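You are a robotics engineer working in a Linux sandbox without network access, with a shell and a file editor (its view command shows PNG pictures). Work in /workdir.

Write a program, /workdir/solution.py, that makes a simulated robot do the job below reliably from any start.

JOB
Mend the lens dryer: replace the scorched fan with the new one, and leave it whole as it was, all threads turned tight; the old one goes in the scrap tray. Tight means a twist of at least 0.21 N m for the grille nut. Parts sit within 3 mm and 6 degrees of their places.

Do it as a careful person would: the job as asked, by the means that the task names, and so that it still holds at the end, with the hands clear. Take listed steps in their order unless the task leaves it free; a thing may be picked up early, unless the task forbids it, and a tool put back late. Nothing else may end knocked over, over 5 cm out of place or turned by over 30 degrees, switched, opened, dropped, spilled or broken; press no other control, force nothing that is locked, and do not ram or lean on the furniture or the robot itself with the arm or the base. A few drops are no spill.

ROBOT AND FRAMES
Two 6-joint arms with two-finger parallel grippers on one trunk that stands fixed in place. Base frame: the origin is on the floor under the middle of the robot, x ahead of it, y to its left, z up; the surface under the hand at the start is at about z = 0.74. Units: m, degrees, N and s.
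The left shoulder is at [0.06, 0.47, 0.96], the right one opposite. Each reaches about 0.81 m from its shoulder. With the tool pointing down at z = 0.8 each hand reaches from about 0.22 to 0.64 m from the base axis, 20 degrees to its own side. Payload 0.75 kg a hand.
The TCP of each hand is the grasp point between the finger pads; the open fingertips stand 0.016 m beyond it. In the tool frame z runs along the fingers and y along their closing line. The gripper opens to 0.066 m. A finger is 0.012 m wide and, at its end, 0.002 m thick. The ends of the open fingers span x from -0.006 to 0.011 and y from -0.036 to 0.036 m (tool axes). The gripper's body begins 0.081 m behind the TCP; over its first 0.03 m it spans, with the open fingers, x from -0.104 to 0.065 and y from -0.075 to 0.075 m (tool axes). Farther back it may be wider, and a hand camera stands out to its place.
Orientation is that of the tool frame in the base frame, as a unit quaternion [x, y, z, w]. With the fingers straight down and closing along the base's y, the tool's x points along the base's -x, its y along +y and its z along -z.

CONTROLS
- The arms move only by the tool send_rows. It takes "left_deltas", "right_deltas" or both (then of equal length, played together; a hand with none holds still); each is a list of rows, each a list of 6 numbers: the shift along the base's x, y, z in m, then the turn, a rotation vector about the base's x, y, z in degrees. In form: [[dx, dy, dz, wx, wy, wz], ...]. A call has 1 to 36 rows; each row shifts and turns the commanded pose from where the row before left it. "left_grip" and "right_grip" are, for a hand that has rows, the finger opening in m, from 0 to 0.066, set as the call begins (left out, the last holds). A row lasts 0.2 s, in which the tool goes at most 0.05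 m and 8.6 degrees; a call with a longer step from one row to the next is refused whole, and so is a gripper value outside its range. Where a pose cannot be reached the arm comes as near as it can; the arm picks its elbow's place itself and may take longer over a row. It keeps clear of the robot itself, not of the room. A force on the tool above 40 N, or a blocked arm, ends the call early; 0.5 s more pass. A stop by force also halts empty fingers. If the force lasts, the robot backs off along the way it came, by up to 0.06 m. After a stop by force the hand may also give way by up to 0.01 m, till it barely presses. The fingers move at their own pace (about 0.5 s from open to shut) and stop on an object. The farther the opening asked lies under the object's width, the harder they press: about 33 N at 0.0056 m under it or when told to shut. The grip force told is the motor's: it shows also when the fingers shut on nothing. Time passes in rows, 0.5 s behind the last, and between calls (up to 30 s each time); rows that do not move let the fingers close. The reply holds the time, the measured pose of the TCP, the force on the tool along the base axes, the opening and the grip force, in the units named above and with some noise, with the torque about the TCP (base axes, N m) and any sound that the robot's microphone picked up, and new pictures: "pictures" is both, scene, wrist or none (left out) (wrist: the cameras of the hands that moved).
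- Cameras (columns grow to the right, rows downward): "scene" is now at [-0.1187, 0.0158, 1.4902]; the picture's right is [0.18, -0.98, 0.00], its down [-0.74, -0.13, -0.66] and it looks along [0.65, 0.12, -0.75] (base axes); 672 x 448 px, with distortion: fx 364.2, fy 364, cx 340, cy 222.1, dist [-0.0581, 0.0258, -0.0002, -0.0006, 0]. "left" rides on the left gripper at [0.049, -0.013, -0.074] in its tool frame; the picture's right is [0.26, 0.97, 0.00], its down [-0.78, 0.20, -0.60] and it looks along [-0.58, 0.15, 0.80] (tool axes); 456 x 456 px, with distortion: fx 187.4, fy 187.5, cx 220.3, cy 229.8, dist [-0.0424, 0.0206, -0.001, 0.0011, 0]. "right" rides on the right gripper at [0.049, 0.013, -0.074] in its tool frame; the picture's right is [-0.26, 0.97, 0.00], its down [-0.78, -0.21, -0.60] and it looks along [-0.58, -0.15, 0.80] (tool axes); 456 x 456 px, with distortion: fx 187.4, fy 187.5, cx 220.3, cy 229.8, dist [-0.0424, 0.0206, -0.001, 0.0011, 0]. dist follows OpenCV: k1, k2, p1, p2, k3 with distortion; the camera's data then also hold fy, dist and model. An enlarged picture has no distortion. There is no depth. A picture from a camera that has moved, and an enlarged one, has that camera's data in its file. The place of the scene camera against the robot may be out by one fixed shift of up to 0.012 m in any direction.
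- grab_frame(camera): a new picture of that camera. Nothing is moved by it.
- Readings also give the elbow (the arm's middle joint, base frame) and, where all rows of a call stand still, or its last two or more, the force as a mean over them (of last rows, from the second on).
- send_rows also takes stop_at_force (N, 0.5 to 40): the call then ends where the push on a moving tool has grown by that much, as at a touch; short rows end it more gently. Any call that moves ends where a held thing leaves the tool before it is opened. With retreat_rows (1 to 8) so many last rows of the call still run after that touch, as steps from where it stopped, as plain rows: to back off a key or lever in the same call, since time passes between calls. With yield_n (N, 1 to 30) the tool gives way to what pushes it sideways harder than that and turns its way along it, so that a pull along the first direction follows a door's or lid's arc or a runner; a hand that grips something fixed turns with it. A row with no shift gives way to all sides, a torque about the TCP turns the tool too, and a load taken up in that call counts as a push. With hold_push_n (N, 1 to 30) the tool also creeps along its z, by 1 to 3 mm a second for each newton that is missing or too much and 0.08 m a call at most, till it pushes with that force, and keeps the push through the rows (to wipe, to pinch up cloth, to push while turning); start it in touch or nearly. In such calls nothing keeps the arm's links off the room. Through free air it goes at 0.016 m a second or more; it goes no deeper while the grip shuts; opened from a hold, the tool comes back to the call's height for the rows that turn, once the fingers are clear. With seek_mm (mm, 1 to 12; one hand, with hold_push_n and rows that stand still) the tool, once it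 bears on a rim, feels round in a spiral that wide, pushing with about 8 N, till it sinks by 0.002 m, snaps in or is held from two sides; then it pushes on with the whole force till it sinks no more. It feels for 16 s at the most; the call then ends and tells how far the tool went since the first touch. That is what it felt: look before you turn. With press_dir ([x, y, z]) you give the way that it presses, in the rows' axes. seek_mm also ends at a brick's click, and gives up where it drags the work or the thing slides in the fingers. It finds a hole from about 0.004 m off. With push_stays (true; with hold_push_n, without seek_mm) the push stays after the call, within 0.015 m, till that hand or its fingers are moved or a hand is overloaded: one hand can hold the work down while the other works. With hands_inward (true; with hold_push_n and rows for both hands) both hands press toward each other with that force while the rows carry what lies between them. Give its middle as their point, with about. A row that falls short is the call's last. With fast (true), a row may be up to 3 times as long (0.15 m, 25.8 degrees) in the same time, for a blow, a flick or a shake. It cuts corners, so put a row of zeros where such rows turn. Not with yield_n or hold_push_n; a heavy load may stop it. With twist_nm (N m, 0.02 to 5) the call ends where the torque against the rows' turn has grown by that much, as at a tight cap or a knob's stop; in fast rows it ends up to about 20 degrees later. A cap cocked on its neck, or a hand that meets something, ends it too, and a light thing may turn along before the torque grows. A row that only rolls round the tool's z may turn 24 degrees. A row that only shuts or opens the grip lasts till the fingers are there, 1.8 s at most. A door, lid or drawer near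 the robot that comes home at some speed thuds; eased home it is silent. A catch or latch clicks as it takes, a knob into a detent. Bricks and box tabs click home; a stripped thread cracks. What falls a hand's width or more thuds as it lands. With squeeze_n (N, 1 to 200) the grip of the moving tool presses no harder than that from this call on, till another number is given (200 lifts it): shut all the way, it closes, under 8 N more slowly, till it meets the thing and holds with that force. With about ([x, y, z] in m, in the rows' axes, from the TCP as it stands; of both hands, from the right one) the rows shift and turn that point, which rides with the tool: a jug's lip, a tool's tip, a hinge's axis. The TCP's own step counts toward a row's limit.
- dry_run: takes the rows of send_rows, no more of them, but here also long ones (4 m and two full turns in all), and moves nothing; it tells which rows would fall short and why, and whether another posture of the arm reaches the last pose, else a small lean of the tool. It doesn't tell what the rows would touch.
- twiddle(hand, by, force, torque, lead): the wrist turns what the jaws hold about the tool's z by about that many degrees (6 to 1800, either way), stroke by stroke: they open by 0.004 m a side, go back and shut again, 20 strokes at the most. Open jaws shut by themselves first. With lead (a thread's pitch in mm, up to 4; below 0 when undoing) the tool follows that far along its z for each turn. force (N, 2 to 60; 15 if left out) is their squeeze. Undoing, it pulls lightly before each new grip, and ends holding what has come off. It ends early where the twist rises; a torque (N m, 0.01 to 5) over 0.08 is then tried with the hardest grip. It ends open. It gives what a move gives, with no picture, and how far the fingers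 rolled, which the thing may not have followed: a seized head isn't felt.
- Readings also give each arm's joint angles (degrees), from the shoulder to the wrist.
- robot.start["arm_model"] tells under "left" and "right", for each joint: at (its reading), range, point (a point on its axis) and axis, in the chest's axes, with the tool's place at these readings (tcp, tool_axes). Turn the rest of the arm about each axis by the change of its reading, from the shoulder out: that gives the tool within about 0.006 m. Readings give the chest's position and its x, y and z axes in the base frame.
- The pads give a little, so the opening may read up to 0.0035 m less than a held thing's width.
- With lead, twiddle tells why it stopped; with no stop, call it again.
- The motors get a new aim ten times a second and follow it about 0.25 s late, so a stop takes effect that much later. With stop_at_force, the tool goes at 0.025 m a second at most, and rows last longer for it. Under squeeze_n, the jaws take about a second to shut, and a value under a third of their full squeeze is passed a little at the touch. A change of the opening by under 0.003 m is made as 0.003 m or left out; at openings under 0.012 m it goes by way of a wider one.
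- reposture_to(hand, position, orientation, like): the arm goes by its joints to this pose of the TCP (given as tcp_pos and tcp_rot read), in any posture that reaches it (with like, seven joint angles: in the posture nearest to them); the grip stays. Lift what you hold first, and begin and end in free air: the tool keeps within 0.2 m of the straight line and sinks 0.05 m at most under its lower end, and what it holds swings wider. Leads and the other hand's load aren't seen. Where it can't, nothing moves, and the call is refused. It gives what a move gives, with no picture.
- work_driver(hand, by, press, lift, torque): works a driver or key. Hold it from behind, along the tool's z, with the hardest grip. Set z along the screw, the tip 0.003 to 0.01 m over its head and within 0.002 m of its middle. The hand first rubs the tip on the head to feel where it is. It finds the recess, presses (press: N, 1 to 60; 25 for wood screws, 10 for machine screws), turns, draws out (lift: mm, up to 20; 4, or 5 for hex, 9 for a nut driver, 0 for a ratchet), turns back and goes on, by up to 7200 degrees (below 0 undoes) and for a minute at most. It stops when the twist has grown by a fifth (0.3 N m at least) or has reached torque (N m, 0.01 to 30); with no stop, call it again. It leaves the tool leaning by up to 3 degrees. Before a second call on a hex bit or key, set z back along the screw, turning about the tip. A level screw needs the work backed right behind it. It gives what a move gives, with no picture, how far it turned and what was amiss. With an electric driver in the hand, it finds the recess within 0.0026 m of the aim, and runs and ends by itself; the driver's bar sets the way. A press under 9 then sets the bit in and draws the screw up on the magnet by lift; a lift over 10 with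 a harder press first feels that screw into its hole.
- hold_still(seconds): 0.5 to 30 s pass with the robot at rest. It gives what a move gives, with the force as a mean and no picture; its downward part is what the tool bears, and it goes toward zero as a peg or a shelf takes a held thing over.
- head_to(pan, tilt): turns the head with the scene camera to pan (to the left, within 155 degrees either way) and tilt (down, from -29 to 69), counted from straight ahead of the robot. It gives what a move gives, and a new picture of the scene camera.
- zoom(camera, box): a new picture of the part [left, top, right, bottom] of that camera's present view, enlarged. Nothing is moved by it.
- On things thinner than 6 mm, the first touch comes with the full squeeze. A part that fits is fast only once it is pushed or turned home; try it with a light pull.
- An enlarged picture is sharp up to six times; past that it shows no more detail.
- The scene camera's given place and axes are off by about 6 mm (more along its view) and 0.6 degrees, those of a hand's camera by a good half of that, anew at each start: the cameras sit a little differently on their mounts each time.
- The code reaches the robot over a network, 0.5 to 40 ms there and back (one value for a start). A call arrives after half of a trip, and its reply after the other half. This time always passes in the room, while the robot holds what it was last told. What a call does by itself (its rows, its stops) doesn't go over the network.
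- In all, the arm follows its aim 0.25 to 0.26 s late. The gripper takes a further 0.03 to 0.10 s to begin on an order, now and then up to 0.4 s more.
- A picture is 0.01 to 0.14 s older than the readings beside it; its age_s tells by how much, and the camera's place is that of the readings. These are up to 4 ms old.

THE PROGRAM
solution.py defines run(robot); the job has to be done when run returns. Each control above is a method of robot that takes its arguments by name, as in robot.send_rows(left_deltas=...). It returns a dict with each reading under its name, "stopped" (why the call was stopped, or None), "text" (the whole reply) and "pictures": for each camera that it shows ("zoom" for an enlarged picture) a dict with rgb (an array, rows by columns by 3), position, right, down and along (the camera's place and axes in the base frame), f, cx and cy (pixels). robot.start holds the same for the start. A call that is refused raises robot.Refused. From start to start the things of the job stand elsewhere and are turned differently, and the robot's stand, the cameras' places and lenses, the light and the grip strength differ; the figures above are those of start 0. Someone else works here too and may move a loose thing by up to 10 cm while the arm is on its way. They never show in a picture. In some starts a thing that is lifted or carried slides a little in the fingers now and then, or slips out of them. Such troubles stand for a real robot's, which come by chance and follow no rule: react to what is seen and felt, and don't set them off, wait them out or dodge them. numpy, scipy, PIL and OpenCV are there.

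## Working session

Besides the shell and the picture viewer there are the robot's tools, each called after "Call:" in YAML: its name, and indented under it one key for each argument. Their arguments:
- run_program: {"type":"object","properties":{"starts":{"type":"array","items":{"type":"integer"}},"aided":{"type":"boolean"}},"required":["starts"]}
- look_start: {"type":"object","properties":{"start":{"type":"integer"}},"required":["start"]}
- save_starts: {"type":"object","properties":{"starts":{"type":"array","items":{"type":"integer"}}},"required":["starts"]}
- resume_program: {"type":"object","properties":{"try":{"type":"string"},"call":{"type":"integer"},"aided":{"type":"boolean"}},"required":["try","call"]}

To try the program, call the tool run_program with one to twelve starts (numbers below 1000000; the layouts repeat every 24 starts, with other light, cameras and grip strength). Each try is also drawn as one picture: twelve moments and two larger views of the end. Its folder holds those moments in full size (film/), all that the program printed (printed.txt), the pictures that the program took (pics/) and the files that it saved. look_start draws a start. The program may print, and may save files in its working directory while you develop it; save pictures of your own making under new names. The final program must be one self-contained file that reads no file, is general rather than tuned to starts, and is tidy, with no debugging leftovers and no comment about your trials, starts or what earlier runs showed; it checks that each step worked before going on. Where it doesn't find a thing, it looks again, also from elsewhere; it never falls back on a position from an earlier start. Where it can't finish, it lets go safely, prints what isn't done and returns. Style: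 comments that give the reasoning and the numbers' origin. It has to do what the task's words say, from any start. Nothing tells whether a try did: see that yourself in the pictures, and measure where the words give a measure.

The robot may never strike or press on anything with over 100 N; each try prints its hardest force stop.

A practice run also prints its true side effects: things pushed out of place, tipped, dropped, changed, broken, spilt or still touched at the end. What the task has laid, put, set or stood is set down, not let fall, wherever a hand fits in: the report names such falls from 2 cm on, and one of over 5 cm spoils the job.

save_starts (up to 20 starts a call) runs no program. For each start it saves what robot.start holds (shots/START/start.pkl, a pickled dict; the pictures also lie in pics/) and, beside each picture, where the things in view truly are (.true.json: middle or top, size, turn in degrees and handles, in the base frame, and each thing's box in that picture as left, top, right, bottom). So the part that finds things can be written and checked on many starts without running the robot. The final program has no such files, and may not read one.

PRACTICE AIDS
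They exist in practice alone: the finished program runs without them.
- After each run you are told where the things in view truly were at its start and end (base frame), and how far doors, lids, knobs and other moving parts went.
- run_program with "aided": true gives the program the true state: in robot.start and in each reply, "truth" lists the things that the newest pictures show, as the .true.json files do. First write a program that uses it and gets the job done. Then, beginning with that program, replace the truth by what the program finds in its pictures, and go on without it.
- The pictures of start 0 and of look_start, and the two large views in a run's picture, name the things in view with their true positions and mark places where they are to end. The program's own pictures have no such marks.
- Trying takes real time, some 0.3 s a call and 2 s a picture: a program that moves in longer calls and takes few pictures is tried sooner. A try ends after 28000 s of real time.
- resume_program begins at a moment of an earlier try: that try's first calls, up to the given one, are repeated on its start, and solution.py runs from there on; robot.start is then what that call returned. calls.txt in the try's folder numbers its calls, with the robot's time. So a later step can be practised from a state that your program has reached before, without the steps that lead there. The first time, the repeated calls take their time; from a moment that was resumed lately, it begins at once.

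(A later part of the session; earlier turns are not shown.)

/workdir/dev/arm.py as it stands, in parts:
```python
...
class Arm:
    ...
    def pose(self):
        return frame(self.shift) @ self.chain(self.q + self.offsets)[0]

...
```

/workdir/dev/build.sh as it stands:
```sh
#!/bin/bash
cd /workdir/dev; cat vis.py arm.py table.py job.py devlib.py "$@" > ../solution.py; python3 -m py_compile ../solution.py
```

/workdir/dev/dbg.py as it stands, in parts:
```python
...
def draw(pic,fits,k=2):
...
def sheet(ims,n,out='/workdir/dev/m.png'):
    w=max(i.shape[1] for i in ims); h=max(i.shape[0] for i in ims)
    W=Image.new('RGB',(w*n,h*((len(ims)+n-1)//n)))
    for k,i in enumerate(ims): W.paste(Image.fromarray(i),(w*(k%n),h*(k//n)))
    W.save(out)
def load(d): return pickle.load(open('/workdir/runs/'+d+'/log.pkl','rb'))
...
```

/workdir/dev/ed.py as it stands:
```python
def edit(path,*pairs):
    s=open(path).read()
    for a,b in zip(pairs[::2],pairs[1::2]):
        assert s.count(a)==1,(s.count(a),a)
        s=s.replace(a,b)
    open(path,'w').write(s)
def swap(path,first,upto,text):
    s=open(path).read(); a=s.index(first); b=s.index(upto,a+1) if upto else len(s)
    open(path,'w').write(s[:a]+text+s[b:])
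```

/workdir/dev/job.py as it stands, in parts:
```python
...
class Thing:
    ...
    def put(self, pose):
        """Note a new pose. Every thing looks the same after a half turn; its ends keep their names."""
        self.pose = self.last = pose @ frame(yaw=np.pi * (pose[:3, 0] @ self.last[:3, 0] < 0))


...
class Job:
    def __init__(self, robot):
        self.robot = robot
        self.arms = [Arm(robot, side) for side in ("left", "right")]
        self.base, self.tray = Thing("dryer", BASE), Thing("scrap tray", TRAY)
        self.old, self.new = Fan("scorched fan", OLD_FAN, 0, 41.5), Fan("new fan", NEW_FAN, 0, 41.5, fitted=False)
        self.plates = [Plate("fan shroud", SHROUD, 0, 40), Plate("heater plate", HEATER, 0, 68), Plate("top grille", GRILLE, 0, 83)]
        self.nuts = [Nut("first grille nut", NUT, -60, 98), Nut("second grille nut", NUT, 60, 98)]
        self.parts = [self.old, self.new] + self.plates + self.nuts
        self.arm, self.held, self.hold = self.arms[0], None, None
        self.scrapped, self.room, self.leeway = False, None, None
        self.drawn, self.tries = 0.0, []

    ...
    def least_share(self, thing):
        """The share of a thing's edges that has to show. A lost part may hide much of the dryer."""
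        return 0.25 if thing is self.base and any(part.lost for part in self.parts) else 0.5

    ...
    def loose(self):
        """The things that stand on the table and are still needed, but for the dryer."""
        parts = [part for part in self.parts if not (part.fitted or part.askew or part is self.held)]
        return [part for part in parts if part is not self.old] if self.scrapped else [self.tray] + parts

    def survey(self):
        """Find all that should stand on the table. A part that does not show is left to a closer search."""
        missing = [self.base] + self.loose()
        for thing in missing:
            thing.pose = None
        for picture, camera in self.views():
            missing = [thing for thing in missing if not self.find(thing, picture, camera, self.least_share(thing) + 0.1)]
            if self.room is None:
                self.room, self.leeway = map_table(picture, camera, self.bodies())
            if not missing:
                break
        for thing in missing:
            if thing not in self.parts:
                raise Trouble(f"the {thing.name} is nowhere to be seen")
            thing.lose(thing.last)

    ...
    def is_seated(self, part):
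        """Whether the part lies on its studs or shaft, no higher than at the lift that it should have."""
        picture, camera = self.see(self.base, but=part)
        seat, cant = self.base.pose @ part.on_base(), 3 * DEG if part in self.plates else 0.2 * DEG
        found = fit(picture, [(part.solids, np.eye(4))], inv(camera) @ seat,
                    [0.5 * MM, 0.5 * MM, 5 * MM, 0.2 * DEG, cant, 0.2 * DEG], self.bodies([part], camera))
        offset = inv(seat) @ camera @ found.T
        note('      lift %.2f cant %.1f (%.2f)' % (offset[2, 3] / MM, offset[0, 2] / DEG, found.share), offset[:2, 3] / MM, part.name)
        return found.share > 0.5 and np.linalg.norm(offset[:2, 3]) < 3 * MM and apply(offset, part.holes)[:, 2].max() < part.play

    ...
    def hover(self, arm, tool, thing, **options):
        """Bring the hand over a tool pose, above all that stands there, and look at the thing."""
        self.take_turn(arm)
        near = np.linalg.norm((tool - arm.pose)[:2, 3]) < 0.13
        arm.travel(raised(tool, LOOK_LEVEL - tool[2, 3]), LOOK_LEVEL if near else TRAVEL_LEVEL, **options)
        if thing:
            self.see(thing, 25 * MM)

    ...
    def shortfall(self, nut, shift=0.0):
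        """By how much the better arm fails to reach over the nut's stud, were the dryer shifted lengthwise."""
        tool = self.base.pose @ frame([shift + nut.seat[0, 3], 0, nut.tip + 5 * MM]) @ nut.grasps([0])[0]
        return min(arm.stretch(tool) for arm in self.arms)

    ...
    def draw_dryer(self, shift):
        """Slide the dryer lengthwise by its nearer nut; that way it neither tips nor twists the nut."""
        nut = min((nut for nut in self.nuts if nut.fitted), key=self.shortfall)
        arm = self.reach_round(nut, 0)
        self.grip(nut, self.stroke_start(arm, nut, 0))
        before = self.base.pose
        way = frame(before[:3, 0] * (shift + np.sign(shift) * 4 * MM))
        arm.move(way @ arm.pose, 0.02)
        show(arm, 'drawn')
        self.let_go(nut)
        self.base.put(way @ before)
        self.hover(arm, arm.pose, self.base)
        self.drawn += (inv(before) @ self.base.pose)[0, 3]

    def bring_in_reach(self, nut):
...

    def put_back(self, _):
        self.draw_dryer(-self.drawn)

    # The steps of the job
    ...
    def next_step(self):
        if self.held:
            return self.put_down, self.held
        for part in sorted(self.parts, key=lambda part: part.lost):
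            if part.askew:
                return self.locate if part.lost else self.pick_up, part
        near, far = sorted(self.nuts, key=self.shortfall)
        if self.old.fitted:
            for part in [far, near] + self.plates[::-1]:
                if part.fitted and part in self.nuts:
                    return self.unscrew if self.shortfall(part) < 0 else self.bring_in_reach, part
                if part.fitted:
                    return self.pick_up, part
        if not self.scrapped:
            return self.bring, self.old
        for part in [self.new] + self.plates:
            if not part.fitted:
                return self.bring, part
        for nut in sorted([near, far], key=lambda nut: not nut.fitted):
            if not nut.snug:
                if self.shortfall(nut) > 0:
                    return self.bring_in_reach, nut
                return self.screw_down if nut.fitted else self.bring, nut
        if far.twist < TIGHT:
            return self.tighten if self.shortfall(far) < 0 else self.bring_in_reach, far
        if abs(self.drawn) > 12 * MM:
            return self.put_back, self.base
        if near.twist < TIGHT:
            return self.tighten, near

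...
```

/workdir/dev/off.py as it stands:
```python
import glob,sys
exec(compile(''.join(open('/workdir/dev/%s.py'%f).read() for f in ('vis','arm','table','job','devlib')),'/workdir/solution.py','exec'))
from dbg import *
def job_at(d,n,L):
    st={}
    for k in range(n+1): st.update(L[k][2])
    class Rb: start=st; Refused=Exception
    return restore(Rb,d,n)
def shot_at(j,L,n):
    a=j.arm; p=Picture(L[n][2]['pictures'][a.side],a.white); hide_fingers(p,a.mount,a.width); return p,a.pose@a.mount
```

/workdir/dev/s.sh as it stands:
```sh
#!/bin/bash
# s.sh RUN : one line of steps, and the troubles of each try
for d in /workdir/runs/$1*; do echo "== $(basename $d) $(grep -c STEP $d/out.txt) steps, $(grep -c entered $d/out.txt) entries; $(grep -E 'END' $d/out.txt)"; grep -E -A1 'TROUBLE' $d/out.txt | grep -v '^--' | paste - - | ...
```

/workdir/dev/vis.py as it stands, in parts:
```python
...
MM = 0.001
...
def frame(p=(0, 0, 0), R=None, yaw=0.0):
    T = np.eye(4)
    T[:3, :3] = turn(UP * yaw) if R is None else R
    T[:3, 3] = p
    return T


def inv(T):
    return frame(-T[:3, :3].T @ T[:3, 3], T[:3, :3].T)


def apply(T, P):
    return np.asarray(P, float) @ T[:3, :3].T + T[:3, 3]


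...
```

View /workdir/dev/m.png

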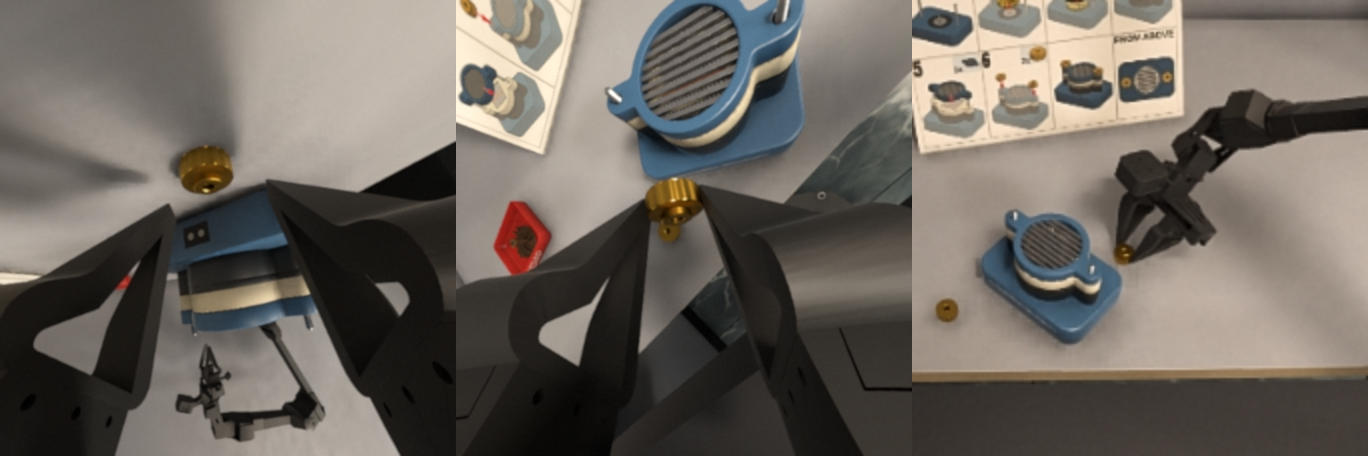

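```bash
cd /workdir/dev; cat > v3.py <<'E'
from off import *
import off
# v3.py RUN:call:expr ...: redraw the last fit that the expression makes on that call's picture
ims=[]; f0=off.fit; cache={}
for arg in sys.argv[1:]:
    r,n,ex=arg.split(':'); n=int(n); d=glob.glob('/workdir/runs/'+r+'*')[0].split('/')[-1]; L=cache.setdefault(d,None) or load(d); cache[d]=L
    j=job_at(d,n,L); p,cam=shot_at(j,L,n); j.arm.shot=lambda:(p,cam); fs=[]
    def g(*a,**k): fs.append(f0(*a,**k)); return fs[-1]
    off.fit=g
    try: print(eval(ex))
    except Trouble as t: print(t)
    uv=fs[-1].edges.uv; k=4 if np.ptp(uv,axis=0).max()<90 else 2 if np.ptp(uv,axis=0).max()<200 else 1
    c=((uv.min(0)+uv.max(0))/2).astype(int)*k; im=draw(p,fs[-1:],k); ims.append(im[max(c[1]-210,0):c[1]+210,max(c[0]-210,0):c[0]+210])
sheet(ims,min(3,len(ims)))
E
grep -E "see fan shroud 0\.[56]" ../runs/037*/out.txt | cut -c1-120;  grep -E "held fan shroud 0\.6[45]" ../runs/037*/out.txt | cut -c1-80
```

```text
../runs/037_start64/out.txt:   #339 see fan shroud 0.59/120 [310.3 380.5   1.6] y-28.9 tilt [-0.1  0.2] 
../runs/037_start75/out.txt:   #335 see fan shroud 0.58/121 [ 416.3 -353.3    3.0] y-57.4 tilt [ 0.3 -0.4] 
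../runs/037_start72/out.txt:   #262 held fan shroud 0.64/44 pad at [ 1.2  0.5 -0
../runs/037_start75/out.txt:   #348 held fan shroud 0.65/41 pad at [-0.1 -0.3 -0
../runs/037_start75/out.txt:   #350 held fan shroud 0.64/41 pad at [ 0.1  0.1 -0
```

```bash
cd /workdir/dev; python3 v3.py '037_start64:614:j.is_seated(j.nuts[1])' '037_start64:339:j.see(j.plates[0])' '037_start75:335:j.see(j.plates[0])' '037_start75:350:j.see_held(p,cam)' '037_start72:262:j.see_held(p,cam)' | cut -c1-100
```

```text
   #-1 see dryer 0.85/289 [347.6  64.5  -0.1] y-26.3 tilt [0.2 0.1] 
      lift 0.56 cant -0.0 (0.48) [-0.1  0.3] second grille nut
False
   #-1 see fan shroud 0.57/117 [309.7 381.0   1.9] y-28.0 tilt [-0.2  0.2] 
(<off.Picture object at 0x7f95ef1f97f0>, array([[ 0.2,  0.8,  0.6,  0.2],
       [ 1.0, -0.2, -0.1,  0.4],
       [-0.0,  0.6, -0.8,  1.0],
       [ 0.0,  0.0,  0.0,  1.0]]))
   #-1 see fan shroud 0.90/180 [ 411.6 -349.5    0.6] y-59.5 tilt [0.5 0.1] 
(<off.Picture object at 0x7f95ef575250>, array([[-1.0, -0.2, -0.2,  0.5],
       [-0.3,  0.8,  0.6, -0.4],
       [-0.0,  0.6, -0.8,  1.0],
       [ 0.0,  0.0,  0.0,  1.0]]))
   #-1 held fan shroud 0.64/41 pad at [ 0.1  0.1 -0.2] [0.0 0.1 0.0] org [-55.2   0.2  27.7] ax [0.3
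None
   #-1 held fan shroud 0.64/44 pad at [ 1.2  0.5 -0.0] [ 0.5 -0.9  1.3] org [-54.7  -1.3  27.0] ax [
None
```

View /workdir/dev/m.png

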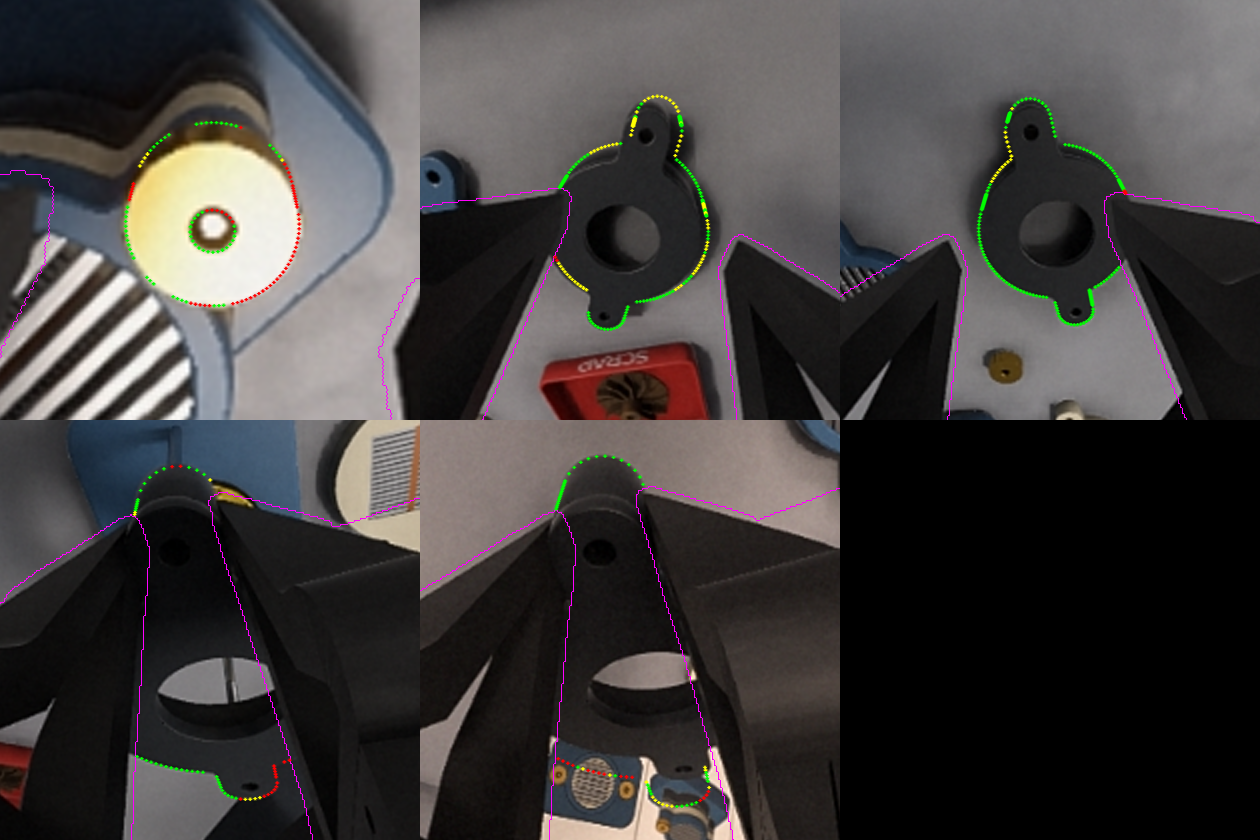

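```bash
cd /workdir/dev; cat > e20.py <<'E'
from ed import *
edit('job.py',
 '''return 0.25 if thing is self.base and any(part.lost for part in self.parts) else 0.5''',
 '''return 0.25 if thing is self.base and any(part.lost for part in self.parts) else 0.45''',
 '''return found.share > 0.5 and np.linalg.norm(offset''', '''return found.share > 0.4 and np.linalg.norm(offset''',
 '''self.least_share(thing) + 0.1)]''', '''self.least_share(thing) + 0.12)]''',
 '''self.drawn, self.tries = 0.0, []''', '''self.home, self.tries = np.zeros(3), []''',
 '''        missing = [self.base] + self.loose()
''', '''        missing, before = [self.base] + self.loose(), self.base.last
''',
 '''            if not missing:
                break
''', '''            if not missing:
                break
        jump = (self.base.last - before)[:3, 3]
        if np.linalg.norm(jump) > 25 * MM:
            self.home = self.home + jump
''',
 '''        before = self.base.pose
        way = frame(before[:3, 0] * (shift + np.sign(shift) * 4 * MM))
''', '''        way = frame(self.base.pose[:3, 0] * (shift + np.sign(shift) * 4 * MM))
''',
 '''        self.base.put(way @ before)
        self.hover(arm, arm.pose, self.base)
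        self.drawn += (inv(before) @ self.base.pose)[0, 3]
''', '''        self.base.put(way @ self.base.pose)
        self.hover(arm, arm.pose, self.base)
''',
 '''    def put_back(self, _):
        self.draw_dryer(-self.drawn)
''', '''    def way_home(self):
        return apply(inv(self.base.pose), self.home)[0]

    def put_back(self, _):
        self.draw_dryer(self.way_home())
''',
 '''        if abs(self.drawn) > 12 * MM:
''', '''        if abs(self.way_home()) > 18 * MM and self.shortfall(near, self.way_home()) < -5 * MM:
''')
E
python3 e20.py; ./build.sh; cat > e22.py <<'E'
from off import *
for d in ('037_start64','037_start55','037_start75'):
    L=load(d); j=job_at(d,9,L); print(d,[round(j.shortfall(n)/MM) for n in j.nuts], j.base.pose[:2,3]*1000)
E
python3 e22.py
```

```text
037_start64 [-82, 3] [378.4  17.2]
037_start55 [-36, -13] [422.7  13.1]
037_start75 [-24, -59] [429.8 -55.6]
```

Call:
run_program:
  starts: [97,98,100,101,102,104,105,106,107,108,109,110]

```text
start 97: the program ran to its end; ended at 1100 s after 722 calls; force stops 0; side effects: none; picture: runs/038_start97/film.png
truly, at the start (base frame, m): dryer base middle [0.383, -0.014, 0.795], turned -78.0 degrees; new fan middle [0.449, -0.264, 0.752], turned 122.0 degrees; fan shroud middle [0.383, -0.014, 0.794], turned -78.0 degrees; heater plate middle [0.383, -0.014, 0.815], turned -78.0 degrees; top grille middle [0.383, -0.014, 0.83], turned -78.0 degrees; grille nut middle [0.371, 0.045, 0.845], turned -78.0 degrees; grille nut middle [0.396, -0.073, 0.845], turned -78.0 degrees; scrap top [0.497, 0.34, 0.744], turned -90.0 degrees; scrap tray middle [0.497, 0.34, 0.752], turned -90.0 degrees; leaflet middle [0.712, 0.03, 0.873], turned -86.0 degrees
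truly, at the end (base frame, m): dryer base middle [0.373, -0.015, 0.795], turned -82.0 degrees; fan shroud middle [0.373, -0.016, 0.794], turned -82.0 degrees; heater plate middle [0.373, -0.015, 0.815], turned -82.0 degrees; top grille middle [0.373, -0.015, 0.83], turned -82.0 degrees; grille nut middle [0.365, 0.044, 0.845], turned 97.0 degrees; grille nut middle [0.382, -0.075, 0.845], turned -172.0 degrees; scorched fan middle [0.495, 0.342, 0.756], turned -30.0 degrees; scrap top [0.497, 0.34, 0.744], turned -90.0 degrees; yellow show sunglasses left temple middle [0.37, -0.671, 0.767], turned to -0.0 degrees (shut 88.0, open 0.0); scrap tray middle [0.497, 0.34, 0.752], turned -90.0 degrees; show sunglasses middle [0.297, -0.74, 0.762], turned -90.0 degrees; season sign middle [0.492, -0.74, 0.767], turned -90.0 degrees; yellow show sunglasses right temple middle [0.373, -0.809, 0.767], turned to 0.0 degrees (shut 88.0, open 0.0); small mirror middle [0.542, -0.74, 0.784], turned -90.0 degrees; sign holder middle [0.517, -0.74, 0.749], turned -90.0 degrees; teal show sunglasses left temple middle [0.32, -0.846, 0.766], turned to -0.0 degrees (shut 88.0, open 0.0)
truly, parts that move: yellow show sunglasses left temple turns from 88 (shut) to 0 (open) degrees: -0 at the start, -0 to -0 on the way, -0 at the end; yellow show sunglasses right temple turns from 88 (shut) to 0 (open) degrees: 0 at the start, 0 to 0 on the way, 0 at the end; teal show sunglasses left temple turns from 88 (shut) to 0 (open) degrees: -0 at the start, -0 to -0 on the way, -0 at the end

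start 98: the program ran to its end; ended at 929 s after 674 calls; force stops 0; side effects: none; picture: runs/038_start98/film.png
truly, at the start (base frame, m): dryer base middle [0.339, 0.017, 0.795], turned -118.0 degrees; new fan middle [0.37, -0.16, 0.752], turned 104.0 degrees; fan shroud middle [0.339, 0.017, 0.794], turned -118.0 degrees; heater plate middle [0.339, 0.017, 0.815], turned -118.0 degrees; top grille middle [0.339, 0.017, 0.83], turned -118.0 degrees; grille nut middle [0.367, 0.07, 0.845], turned -118.0 degrees; grille nut middle [0.311, -0.037, 0.845], turned -118.0 degrees; scrap top [0.497, 0.34, 0.744], turned -90.0 degrees; scrap tray middle [0.497, 0.34, 0.752], turned -90.0 degrees; leaflet middle [0.682, -0.082, 0.873], turned -84.0 degrees
truly, at the end (base frame, m): dryer base middle [0.326, 0.03, 0.795], turned -100.0 degrees; fan shroud middle [0.326, 0.031, 0.794], turned -100.0 degrees; heater plate middle [0.326, 0.031, 0.815], turned -100.0 degrees; top grille middle [0.326, 0.03, 0.83], turned -100.0 degrees; grille nut middle [0.337, 0.089, 0.845], turned 41.0 degrees; grille nut middle [0.315, -0.029, 0.845], turned 79.0 degrees; scorched fan middle [0.495, 0.341, 0.756], turned -43.0 degrees; scrap top [0.497, 0.34, 0.744], turned -90.0 degrees; yellow show sunglasses left temple middle [0.37, -0.671, 0.767], turned to -0.0 degrees (shut 88.0, open 0.0); scrap tray middle [0.497, 0.34, 0.752], turned -90.0 degrees; show sunglasses middle [0.297, -0.74, 0.762], turned -90.0 degrees; yellow show sunglasses right temple middle [0.373, -0.809, 0.767], turned to 0.0 degrees (shut 88.0, open 0.0); small mirror middle [0.542, -0.74, 0.784], turned -90.0 degrees; sign holder middle [0.517, -0.74, 0.749], turned -90.0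 degrees; teal show sunglasses left temple middle [0.32, -0.846, 0.766], turned to -0.0 degrees (shut 88.0, open 0.0)
truly, parts that move: yellow show sunglasses left temple turns from 88 (shut) to 0 (open) degrees: -0 at the start, -0 to -0 on the way, -0 at the end; yellow show sunglasses right temple turns from 88 (shut) to 0 (open) degrees: 0 at the start, 0 to 0 on the way, 0 at the end; teal show sunglasses left temple turns from 88 (shut) to 0 (open) degrees: -0 at the start, -0 to -0 on the way, -0 at the end

start 100: the program ran to its end; ended at 950 s after 647 calls; force stops 0; side effects: none; picture: runs/038_start100/film.png
truly, at the start (base frame, m): dryer base middle [0.365, 0.044, 0.795], turned -126.0 degrees; new fan middle [0.283, -0.293, 0.752], turned -113.0 degrees; fan shroud middle [0.365, 0.044, 0.794], turned -126.0 degrees; heater plate middle [0.365, 0.044, 0.815], turned -126.0 degrees; top grille middle [0.365, 0.044, 0.83], turned -126.0 degrees; grille nut middle [0.4, 0.092, 0.845], turned -126.0 degrees; grille nut middle [0.329, -0.005, 0.845], turned -126.0 degrees; scrap top [0.447, 0.34, 0.744], turned -90.0 degrees; leaflet middle [0.634, -0.148, 0.873], turned -105.0 degrees; scrap tray middle [0.447, 0.34, 0.752], turned -90.0 degrees
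truly, at the end (base frame, m): dryer base middle [0.352, 0.045, 0.795], turned -115.0 degrees; fan shroud middle [0.353, 0.046, 0.794], turned -114.0 degrees; heater plate middle [0.353, 0.046, 0.815], turned -115.0 degrees; top grille middle [0.352, 0.045, 0.83], turned -114.0 degrees; grille nut middle [0.377, 0.1, 0.845], turned -44.0 degrees; grille nut middle [0.327, -0.009, 0.845], turned 59.0 degrees; scorched fan middle [0.445, 0.343, 0.756], turned -41.0 degrees; scrap top [0.447, 0.34, 0.744], turned -90.0 degrees; yellow show sunglasses left temple middle [0.32, -0.671, 0.767], turned to -0.0 degrees (shut 88.0, open 0.0); scrap tray middle [0.447, 0.34, 0.752], turned -90.0 degrees; show sunglasses middle [0.247, -0.74, 0.762], turned -90.0 degrees; small mirror middle [0.492, -0.74, 0.784], turned -90.0 degrees; yellow show sunglasses right temple middle [0.323, -0.809, 0.767], turned to 0.0 degrees (shut 88.0, open 0.0); teal show sunglasses left temple middle [0.27, -0.846, 0.766], turned to -0.0 degrees (shut 88.0, open 0.0)
truly, parts that move: yellow show sunglasses left temple turns from 88 (shut) to 0 (open) degrees: -0 at the start, -0 to -0 on the way, -0 at the end; yellow show sunglasses right temple turns from 88 (shut) to 0 (open) degrees: 0 at the start, 0 to 0 on the way, 0 at the end; teal show sunglasses left temple turns from 88 (shut) to 0 (open) degrees: -0 at the start, -0 to -0 on the way, -0 at the end

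start 101: the program ran to its end; ended at 756 s after 416 calls; force stops 0; side effects: none; picture: runs/038_start101/film.png
truly, at the start (base frame, m): dryer base middle [0.34, 0.012, 0.795], turned -79.0 degrees; new fan middle [0.401, -0.159, 0.752], turned 111.0 degrees; fan shroud middle [0.34, 0.012, 0.794], turned -79.0 degrees; heater plate middle [0.34, 0.012, 0.815], turned -79.0 degrees; top grille middle [0.34, 0.012, 0.83], turned -79.0 degrees; grille nut middle [0.328, 0.071, 0.845], turned -79.0 degrees; grille nut middle [0.352, -0.047, 0.845], turned -79.0 degrees; scrap top [0.497, 0.39, 0.744], turned -90.0 degrees; scrap tray middle [0.497, 0.39, 0.752], turned -90.0 degrees; leaflet middle [0.65, 0.039, 0.873], turned -99.0 degrees
truly, at the end (base frame, m): dryer base middle [0.347, 0.023, 0.795], turned -70.0 degrees; new fan middle [0.347, 0.023, 0.794], turned 130.0 degrees; fan shroud middle [0.452, 0.246, 0.754], turned 179.0 degrees; heater plate middle [0.491, 0.108, 0.747], turned -71.0 degrees; top grille middle [0.311, 0.233, 0.747], turned -70.0 degrees; grille nut middle [0.416, 0.17, 0.747], turned 167.0 degrees; grille nut middle [0.307, -0.145, 0.747], turned 138.0 degrees; scorched fan middle [0.496, 0.388, 0.756], turned -34.0 degrees; scrap top [0.497, 0.39, 0.744], turned -90.0 degrees; yellow show sunglasses left temple middle [0.37, -0.621, 0.767], turned to -0.0 degrees (shut 88.0, open 0.0); show sunglasses middle [0.297, -0.69, 0.762], turned -90.0 degrees; scrap tray middle [0.497, 0.39, 0.752], turned -90.0 degrees; season sign middle [0.492, -0.69, 0.767], turned -90.0 degrees; yellow show sunglasses right temple middle [0.373, -0.759, 0.767], turned to 0.0 degrees (shut 88.0, open 0.0);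 small mirror middle [0.542, -0.69, 0.784], turned -90.0 degrees; sign holder middle [0.517, -0.69, 0.749], turned -90.0 degrees
truly, parts that move: yellow show sunglasses left temple turns from 88 (shut) to 0 (open) degrees: -0 at the start, -0 to -0 on the way, -0 at the end; pink show sunglasses left temple turns from 88 (shut) to 0 (open) degrees: -0 at the start, -0 to -0 on the way, -0 at the end; yellow show sunglasses right temple turns from 88 (shut) to 0 (open) degrees: 0 at the start, 0 to 0 on the way, 0 at the end; teal show sunglasses left temple turns from 88 (shut) to 0 (open) degrees: -0 at the start, -0 to -0 on the way, -0 at the end

start 102: the program ran to its end; ended at 834 s after 412 calls; force stops 0; side effects: none; picture: runs/038_start102/film.png
truly, at the start (base frame, m): dryer base middle [0.39, -0.041, 0.795], turned -67.0 degrees; new fan middle [0.555, -0.311, 0.752], turned 147.0 degrees; fan shroud middle [0.39, -0.041, 0.794], turned -67.0 degrees; heater plate middle [0.39, -0.041, 0.815], turned -67.0 degrees; top grille middle [0.39, -0.041, 0.83], turned -67.0 degrees; grille nut middle [0.367, 0.014, 0.845], turned -67.0 degrees; grille nut middle [0.413, -0.096, 0.845], turned -67.0 degrees; scrap top [0.547, 0.34, 0.744], turned -90.0 degrees; leaflet middle [0.663, -0.02, 0.873], turned -82.0 degrees; scrap tray middle [0.547, 0.34, 0.752], turned -90.0 degrees
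truly, at the end (base frame, m): dryer base middle [0.39, -0.044, 0.795], turned -69.0 degrees; new fan middle [0.389, -0.045, 0.794], turned -152.0 degrees; fan shroud middle [0.332, 0.434, 0.754], turned -56.0 degrees; heater plate middle [0.422, 0.25, 0.747], turned -69.0 degrees; top grille middle [0.32, 0.152, 0.747], turned -69.0 degrees; grille nut middle [0.418, 0.125, 0.747], turned 172.0 degrees; grille nut middle [0.291, -0.16, 0.747], turned -156.0 degrees; scorched fan middle [0.545, 0.34, 0.756], turned -33.0 degrees; scrap top [0.547, 0.34, 0.744], turned -90.0 degrees; yellow show sunglasses left temple middle [0.42, -0.671, 0.767], turned to -0.0 degrees (shut 88.0, open 0.0); show sunglasses middle [0.347, -0.74, 0.762], turned -90.0 degrees; scrap tray middle [0.547, 0.34, 0.752], turned -90.0 degrees; yellow show sunglasses right temple middle [0.423, -0.809, 0.767], turned to 0.0 degrees (shut 88.0, open 0.0); season sign middle [0.542, -0.74, 0.767], turned -90.0 degrees; teal show sunglasses left temple middle [0.37, -0.846, 0.766], turned to -0.0 degrees (shut 88.0, open 0.0)
truly, parts that move: yellow show sunglasses left temple turns from 88 (shut) to 0 (open) degrees: -0 at the start, -0 to -0 on the way, -0 at the end; yellow show sunglasses right temple turns from 88 (shut) to 0 (open) degrees: 0 at the start, 0 to 0 on the way, 0 at the end; teal show sunglasses left temple turns from 88 (shut) to 0 (open) degrees: -0 at the start, -0 to -0 on the way, -0 at the end

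start 104: the program ran to its end; ended at 979 s after 652 calls; force stops 0; side effects: none; picture: runs/038_start104/film.png
truly, at the start (base frame, m): dryer base middle [0.377, 0.014, 0.795], turned -157.0 degrees; new fan middle [0.358, -0.192, 0.752], turned -127.0 degrees; fan shroud middle [0.377, 0.014, 0.794], turned -157.0 degrees; heater plate middle [0.377, 0.014, 0.815], turned -157.0 degrees; top grille middle [0.377, 0.014, 0.83], turned -157.0 degrees; grille nut middle [0.432, 0.038, 0.845], turned -157.0 degrees; grille nut middle [0.322, -0.01, 0.845], turned -157.0 degrees; scrap top [0.447, 0.34, 0.744], turned -90.0 degrees; scrap tray middle [0.447, 0.34, 0.752], turned -90.0 degrees; leaflet middle [0.665, -0.035, 0.873], turned -86.0 degrees
truly, at the end (base frame, m): dryer base middle [0.372, 0.031, 0.795], turned -135.0 degrees; fan shroud middle [0.371, 0.031, 0.794], turned -135.0 degrees; heater plate middle [0.372, 0.031, 0.815], turned -135.0 degrees; top grille middle [0.372, 0.031, 0.83], turned -135.0 degrees; grille nut middle [0.414, 0.073, 0.845], turned 70.0 degrees; grille nut middle [0.329, -0.012, 0.845], turned 48.0 degrees; scorched fan middle [0.444, 0.345, 0.756], turned -168.0 degrees; scrap top [0.447, 0.34, 0.744], turned -90.0 degrees; yellow show sunglasses left temple middle [0.32, -0.671, 0.767], turned to -0.0 degrees (shut 88.0, open 0.0); scrap tray middle [0.447, 0.34, 0.752], turned -90.0 degrees; show sunglasses middle [0.247, -0.74, 0.762], turned -90.0 degrees; season sign middle [0.442, -0.74, 0.767], turned -90.0 degrees; sign holder middle [0.467, -0.74, 0.749], turned -90.0 degrees; yellow show sunglasses right temple middle [0.323, -0.809, 0.767], turned to 0.0 degrees (shut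 88.0, open 0.0); teal show sunglasses left temple middle [0.27, -0.846, 0.766], turned to -0.0 degrees (shut 88.0, open 0.0)
truly, parts that move: yellow show sunglasses left temple turns from 88 (shut) to 0 (open) degrees: -0 at the start, -0 to -0 on the way, -0 at the end; yellow show sunglasses right temple turns from 88 (shut) to 0 (open) degrees: 0 at the start, 0 to 0 on the way, 0 at the end; teal show sunglasses left temple turns from 88 (shut) to 0 (open) degrees: -0 at the start, -0 to -0 on the way, -0 at the end

start 105: the program ran to its end; ended at 794 s after 398 calls; force stops 0; side effects: none; picture: runs/038_start105/film.png
truly, at the start (base frame, m): dryer base middle [0.347, 0.027, 0.795], turned -64.0 degrees; new fan middle [0.399, -0.129, 0.752], turned 159.0 degrees; fan shroud middle [0.347, 0.027, 0.794], turned -64.0 degrees; heater plate middle [0.347, 0.027, 0.815], turned -64.0 degrees; top grille middle [0.347, 0.027, 0.83], turned -64.0 degrees; grille nut middle [0.321, 0.081, 0.845], turned -64.0 degrees; grille nut middle [0.374, -0.026, 0.845], turned -64.0 degrees; scrap top [0.447, 0.34, 0.744], turned -90.0 degrees; leaflet middle [0.638, -0.095, 0.873], turned -76.0 degrees; scrap tray middle [0.447, 0.34, 0.752], turned -90.0 degrees
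truly, at the end (base frame, m): dryer base middle [0.344, 0.024, 0.795], turned -67.0 degrees; new fan middle [0.399, -0.129, 0.752], turned 159.0 degrees; fan shroud middle [0.344, 0.024, 0.794], turned -67.0 degrees; heater plate middle [0.452, 0.171, 0.759], turned -71.0 degrees; top grille middle [0.31, 0.235, 0.747], turned -67.0 degrees; grille nut middle [0.289, -0.127, 0.747], turned 142.0 degrees; scorched fan middle [0.344, 0.024, 0.794], turned -67.0 degrees; scrap top [0.447, 0.34, 0.744], turned -90.0 degrees; yellow show sunglasses left temple middle [0.32, -0.671, 0.767], turned to -0.0 degrees (shut 88.0, open 0.0); scrap tray middle [0.447, 0.34, 0.752], turned -90.0 degrees; show sunglasses middle [0.247, -0.74, 0.762], turned -90.0 degrees; season sign middle [0.442, -0.74, 0.767], turned -90.0 degrees; small mirror middle [0.492, -0.74, 0.784], turned -90.0 degrees; sign holder middle [0.467, -0.74, 0.749], turned -90.0 degrees; yellow show sunglasses right temple middle [0.323, -0.809, 0.767], turned to 0.0 degrees (shut 88.0, open 0.0); teal show sunglasses left temple middle [0.27, -0.846, 0.766], turned to -0.0 degrees (shut 88.0, open 0.0)
truly, parts that move: yellow show sunglasses left temple turns from 88 (shut) to 0 (open) degrees: -0 at the start, -0 to -0 on the way, -0 at the end; yellow show sunglasses right temple turns from 88 (shut) to 0 (open) degrees: 0 at the start, 0 to 0 on the way, 0 at the end; teal show sunglasses left temple turns from 88 (shut) to 0 (open) degrees: -0 at the start, -0 to -0 on the way, -0 at the end

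start 106: the program ran to its end; ended at 909 s after 650 calls; force stops 0; side effects: none; picture: runs/038_start106/film.png
truly, at the start (base frame, m): dryer base middle [0.4, 0.002, 0.795], turned -82.0 degrees; new fan middle [0.44, -0.212, 0.752], turned 48.0 degrees; fan shroud middle [0.4, 0.002, 0.794], turned -82.0 degrees; heater plate middle [0.4, 0.002, 0.815], turned -82.0 degrees; top grille middle [0.4, 0.002, 0.83], turned -82.0 degrees; grille nut middle [0.392, 0.061, 0.845], turned -82.0 degrees; grille nut middle [0.408, -0.058, 0.845], turned -82.0 degrees; scrap top [0.447, 0.34, 0.744], turned -90.0 degrees; scrap tray middle [0.447, 0.34, 0.752], turned -90.0 degrees; leaflet middle [0.665, -0.003, 0.873], turned -104.0 degrees
truly, at the end (base frame, m): dryer base middle [0.391, -0.01, 0.795], turned -96.0 degrees; fan shroud middle [0.39, -0.01, 0.794], turned -96.0 degrees; heater plate middle [0.391, -0.011, 0.815], turned -95.0 degrees; top grille middle [0.391, -0.011, 0.83], turned -95.0 degrees; grille nut middle [0.397, 0.05, 0.845], turned 164.0 degrees; grille nut middle [0.385, -0.07, 0.845], turned 76.0 degrees; scorched fan middle [0.443, 0.342, 0.756], turned -59.0 degrees; scrap top [0.447, 0.34, 0.744], turned -90.0 degrees; yellow show sunglasses left temple middle [0.32, -0.671, 0.767], turned to -0.0 degrees (shut 88.0, open 0.0); scrap tray middle [0.447, 0.34, 0.752], turned -90.0 degrees; show sunglasses middle [0.247, -0.74, 0.762], turned -90.0 degrees; season sign middle [0.442, -0.74, 0.767], turned -90.0 degrees; sign holder middle [0.467, -0.74, 0.749], turned -90.0 degrees; yellow show sunglasses right temple middle [0.323, -0.809, 0.767], turned to 0.0 degrees (shut 88.0, open 0.0); teal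 show sunglasses left temple middle [0.27, -0.846, 0.766], turned to -0.0 degrees (shut 88.0, open 0.0)
truly, parts that move: yellow show sunglasses left temple turns from 88 (shut) to 0 (open) degrees: -0 at the start, -0 to -0 on the way, -0 at the end; yellow show sunglasses right temple turns from 88 (shut) to 0 (open) degrees: 0 at the start, 0 to 0 on the way, 0 at the end; teal show sunglasses left temple turns from 88 (shut) to 0 (open) degrees: -0 at the start, -0 to -0 on the way, -0 at the end

start 107: the program ran to its end; ended at 1088 s after 727 calls; force stops 0; side effects: none; picture: runs/038_start107/film.png
truly, at the start (base frame, m): dryer base middle [0.407, -0.012, 0.795], turned -120.0 degrees; new fan middle [0.316, -0.21, 0.752], turned 75.0 degrees; fan shroud middle [0.406, -0.012, 0.794], turned -120.0 degrees; heater plate middle [0.406, -0.012, 0.815], turned -120.0 degrees; top grille middle [0.406, -0.012, 0.83], turned -120.0 degrees; grille nut middle [0.437, 0.039, 0.845], turned -120.0 degrees; grille nut middle [0.376, -0.064, 0.845], turned -120.0 degrees; scrap top [0.447, 0.34, 0.744], turned -90.0 degrees; scrap tray middle [0.447, 0.34, 0.752], turned -90.0 degrees; leaflet middle [0.641, -0.036, 0.873], turned -97.0 degrees
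truly, at the end (base frame, m): dryer base middle [0.404, -0.011, 0.795], turned -120.0 degrees; fan shroud middle [0.404, -0.011, 0.794], turned -120.0 degrees; heater plate middle [0.404, -0.011, 0.815], turned -120.0 degrees; top grille middle [0.403, -0.011, 0.83], turned -120.0 degrees; grille nut middle [0.434, 0.041, 0.845], turned 7.0 degrees; grille nut middle [0.373, -0.063, 0.845], turned 96.0 degrees; scorched fan middle [0.441, 0.338, 0.756], turned -39.0 degrees; scrap top [0.447, 0.34, 0.744], turned -90.0 degrees; yellow show sunglasses left temple middle [0.32, -0.671, 0.767], turned to -0.0 degrees (shut 88.0, open 0.0); scrap tray middle [0.447, 0.34, 0.752], turned -90.0 degrees; show sunglasses middle [0.247, -0.74, 0.762], turned -90.0 degrees; small mirror middle [0.492, -0.74, 0.784], turned -90.0 degrees; sign holder middle [0.467, -0.74, 0.749], turned -90.0 degrees; yellow show sunglasses right temple middle [0.323, -0.809, 0.767], turned to 0.0 degrees (shut 88.0, open 0.0); teal show sunglasses left temple middle [0.27, -0.846, 0.766], turned to -0.0 degrees (shut 88.0, open 0.0)
truly, parts that move: yellow show sunglasses left temple turns from 88 (shut) to 0 (open) degrees: -0 at the start, -0 to -0 on the way, -0 at the end; yellow show sunglasses right temple turns from 88 (shut) to 0 (open) degrees: 0 at the start, 0 to 0 on the way, 0 at the end; teal show sunglasses left temple turns from 88 (shut) to 0 (open) degrees: -0 at the start, -0 to -0 on the way, -0 at the end; pink show sunglasses left temple turns from 88 (shut) to 0 (open) degrees: -0 at the start, -0 to -0 on the way, -0 at the end

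start 108: the program ran to its end; ended at 977 s after 661 calls; force stops 0; side effects: none; picture: runs/038_start108/film.png
truly, at the start (base frame, m): dryer base middle [0.384, 0.031, 0.795], turned -126.0 degrees; new fan middle [0.301, -0.157, 0.752], turned 135.0 degrees; fan shroud middle [0.383, 0.031, 0.794], turned -126.0 degrees; heater plate middle [0.383, 0.031, 0.815], turned -126.0 degrees; top grille middle [0.383, 0.031, 0.83], turned -126.0 degrees; grille nut middle [0.419, 0.079, 0.845], turned -126.0 degrees; grille nut middle [0.348, -0.018, 0.845], turned -126.0 degrees; scrap top [0.497, 0.34, 0.744], turned -90.0 degrees; scrap tray middle [0.497, 0.34, 0.752], turned -90.0 degrees
truly, at the end (base frame, m): dryer base middle [0.373, 0.047, 0.795], turned -110.0 degrees; fan shroud middle [0.372, 0.048, 0.794], turned -110.0 degrees; heater plate middle [0.373, 0.048, 0.815], turned -110.0 degrees; top grille middle [0.373, 0.048, 0.83], turned -110.0 degrees; grille nut middle [0.394, 0.104, 0.845], turned 36.0 degrees; grille nut middle [0.352, -0.009, 0.845], turned 15.0 degrees; scorched fan middle [0.497, 0.343, 0.756], turned -42.0 degrees; scrap top [0.497, 0.34, 0.744], turned -90.0 degrees; yellow show sunglasses left temple middle [0.37, -0.671, 0.767], turned to -0.0 degrees (shut 88.0, open 0.0); scrap tray middle [0.497, 0.34, 0.752], turned -90.0 degrees; show sunglasses middle [0.297, -0.74, 0.762], turned -90.0 degrees; yellow show sunglasses right temple middle [0.373, -0.809, 0.767], turned to 0.0 degrees (shut 88.0, open 0.0); small mirror middle [0.542, -0.74, 0.784], turned -90.0 degrees; sign holder middle [0.517, -0.74, 0.749], turned -90.0 degrees; teal show sunglasses left temple middle [0.32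, -0.846, 0.766], turned to -0.0 degrees (shut 88.0, open 0.0)
truly, parts that move: yellow show sunglasses left temple turns from 88 (shut) to 0 (open) degrees: -0 at the start, -0 to -0 on the way, -0 at the end; yellow show sunglasses right temple turns from 88 (shut) to 0 (open) degrees: 0 at the start, 0 to 0 on the way, 0 at the end; teal show sunglasses left temple turns from 88 (shut) to 0 (open) degrees: -0 at the start, -0 to -0 on the way, -0 at the end

start 109: the program ran to its end; ended at 1033 s after 675 calls; force stops 0; side effects: none; picture: runs/038_start109/film.png
truly, at the start (base frame, m): dryer base middle [0.336, 0.055, 0.795], turned -79.0 degrees; new fan middle [0.273, -0.283, 0.752], turned -73.0 degrees; fan shroud middle [0.335, 0.055, 0.794], turned -79.0 degrees; heater plate middle [0.335, 0.055, 0.815], turned -79.0 degrees; top grille middle [0.335, 0.055, 0.83], turned -79.0 degrees; grille nut middle [0.324, 0.114, 0.845], turned -79.0 degrees; grille nut middle [0.347, -0.004, 0.845], turned -79.0 degrees; scrap top [0.447, 0.34, 0.744], turned -90.0 degrees; leaflet middle [0.573, -0.042, 0.873], turned -98.0 degrees; scrap tray middle [0.447, 0.34, 0.752], turned -90.0 degrees
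truly, at the end (base frame, m): dryer base middle [0.337, 0.066, 0.795], turned -71.0 degrees; fan shroud middle [0.336, 0.066, 0.794], turned -72.0 degrees; heater plate middle [0.337, 0.066, 0.815], turned -72.0 degrees; top grille middle [0.336, 0.067, 0.83], turned -71.0 degrees; grille nut middle [0.318, 0.123, 0.845], turned 105.0 degrees; grille nut middle [0.356, 0.009, 0.845], turned -172.0 degrees; scorched fan middle [0.446, 0.346, 0.756], turned -30.0 degrees; scrap top [0.447, 0.34, 0.744], turned -90.0 degrees; yellow show sunglasses left temple middle [0.32, -0.671, 0.767], turned to -0.0 degrees (shut 88.0, open 0.0); scrap tray middle [0.447, 0.34, 0.752], turned -90.0 degrees; show sunglasses middle [0.247, -0.74, 0.762], turned -90.0 degrees; small mirror middle [0.492, -0.74, 0.784], turned -90.0 degrees; yellow show sunglasses right temple middle [0.323, -0.809, 0.767], turned to 0.0 degrees (shut 88.0, open 0.0); teal show sunglasses left temple middle [0.27, -0.846, 0.766], turned to -0.0 degrees (shut 88.0, open 0.0)
truly, parts that move: yellow show sunglasses left temple turns from 88 (shut) to 0 (open) degrees: -0 at the start, -0 to -0 on the way, -0 at the end; yellow show sunglasses right temple turns from 88 (shut) to 0 (open) degrees: 0 at the start, 0 to 0 on the way, 0 at the end; teal show sunglasses left temple turns from 88 (shut) to 0 (open) degrees: -0 at the start, -0 to -0 on the way, -0 at the end

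start 110: the program ran to its end; ended at 310 s after 158 calls; force stops 0; side effects: none; picture: runs/038_start110/film.png
truly, at the start (base frame, m): dryer base middle [0.322, 0.099, 0.795], turned -96.0 degrees; new fan middle [0.33, -0.154, 0.752], turned 177.0 degrees; fan shroud middle [0.322, 0.099, 0.794], turned -96.0 degrees; heater plate middle [0.322, 0.099, 0.815], turned -96.0 degrees; top grille middle [0.322, 0.099, 0.83], turned -96.0 degrees; grille nut middle [0.328, 0.158, 0.845], turned -96.0 degrees; grille nut middle [0.315, 0.039, 0.845], turned -96.0 degrees; scrap top [0.447, 0.34, 0.744], turned -90.0 degrees; scrap tray middle [0.447, 0.34, 0.752], turned -90.0 degrees; leaflet middle [0.621, -0.153, 0.873], turned -81.0 degrees
truly, at the end (base frame, m): dryer base middle [0.319, 0.099, 0.795], turned -99.0 degrees; new fan middle [0.33, -0.154, 0.752], turned 177.0 degrees; fan shroud middle [0.319, 0.099, 0.794], turned -99.0 degrees; heater plate middle [0.319, 0.099, 0.815], turned -99.0 degrees; top grille middle [0.319, 0.099, 0.83], turned -99.0 degrees; grille nut middle [0.328, 0.158, 0.845], turned -99.0 degrees; grille nut middle [0.287, 0.198, 0.753], turned 23.0 degrees; scrap top [0.447, 0.34, 0.744], turned -90.0 degrees; yellow show sunglasses left temple middle [0.32, -0.671, 0.767], turned to -0.0 degrees (shut 88.0, open 0.0); scrap tray middle [0.447, 0.34, 0.752], turned -90.0 degrees; show sunglasses middle [0.247, -0.74, 0.762], turned -90.0 degrees; season sign middle [0.442, -0.74, 0.767], turned -90.0 degrees; small mirror middle [0.492, -0.74, 0.784], turned -90.0 degrees; sign holder middle [0.467, -0.74, 0.749], turned -90.0 degrees; yellow show sunglasses right temple middle [0.323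, -0.809, 0.767], turned to 0.0 degrees (shut 88.0, open 0.0)
truly, parts that move: yellow show sunglasses left temple turns from 88 (shut) to 0 (open) degrees: -0 at the start, -0 to -0 on the way, -0 at the end; yellow show sunglasses right temple turns from 88 (shut) to 0 (open) degrees: 0 at the start, 0 to 0 on the way, 0 at the end; teal show sunglasses left temple turns from 88 (shut) to 0 (open) degrees: -0 at the start, -0 to -0 on the way, -0 at the end
```

```bash
cd /workdir/dev; ./s.sh 038 | uniq -c -f1 | cut -c6-140
```

```text
 1 == 038_start100 24 steps, 6 entries; #646 END t949 True
 1 #348  the fingers met something on their way to the heater plate.
 1 #418  the second grille nut is not where it was.
 1 == 038_start101 26 steps, 1 entries; #415 END t750 False
 2 #323  the fan shroud is not where it was.
 1 #358  something is in the way where the fan shroud was to lie.
 2 #377  the fan shroud is not where it was.
 1 #404  the fingers met something on their way to the fan shroud.
 1 #410  no hand gets at the fan shroud.
 1 == 038_start102 26 steps, 1 entries; #411 END t828 False
 2 #308  the fan shroud is not where it was.
 4 #340  the fingers did not close on the fan shroud.
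 1 #405  the fan shroud is not where it was.
 1 == 038_start104 23 steps, 6 entries; #651 END t978 True
 1 #516  the second grille nut is not where it was.
 1 == 038_start105 25 steps, 0 entries; #397 END t793 False
 6 #237  the heater plate is not where it was.
 1 == 038_start106 21 steps, 7 entries; #649 END t908 True
 1 == 038_start107 27 steps, 7 entries; #726 END t1087 True
 1 #403  the heater plate has not gone down to its place.
 1 #441  the heater plate is not where it was.
 1 == 038_start108 23 steps, 6 entries; #660 END t976 True
 1 #523  the first grille nut is not where it was.
 1 == 038_start109 25 steps, 7 entries; #674 END t1032 True
 2 #318  the fan shroud is not where it was.
 1 == 038_start110 14 steps, 0 entries; #157 END t307 False
 1 #83  the left arm was stopped: stopped in row 1 (left hand): the held thing left the tool; the commanded pose is now the measured 
 1 #126  the left arm was stopped: stopped in row 7 (left hand): the held thing left the tool; the commanded pose is now the measured
 4 #136  no hand gets at the first grille nut.
 1 == 038_start97 27 steps, 7 entries; #721 END t1099 True
 3 #330  the fan shroud is not where it was.
 1 == 038_start98 21 steps, 6 entries; #673 END t927 True
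```

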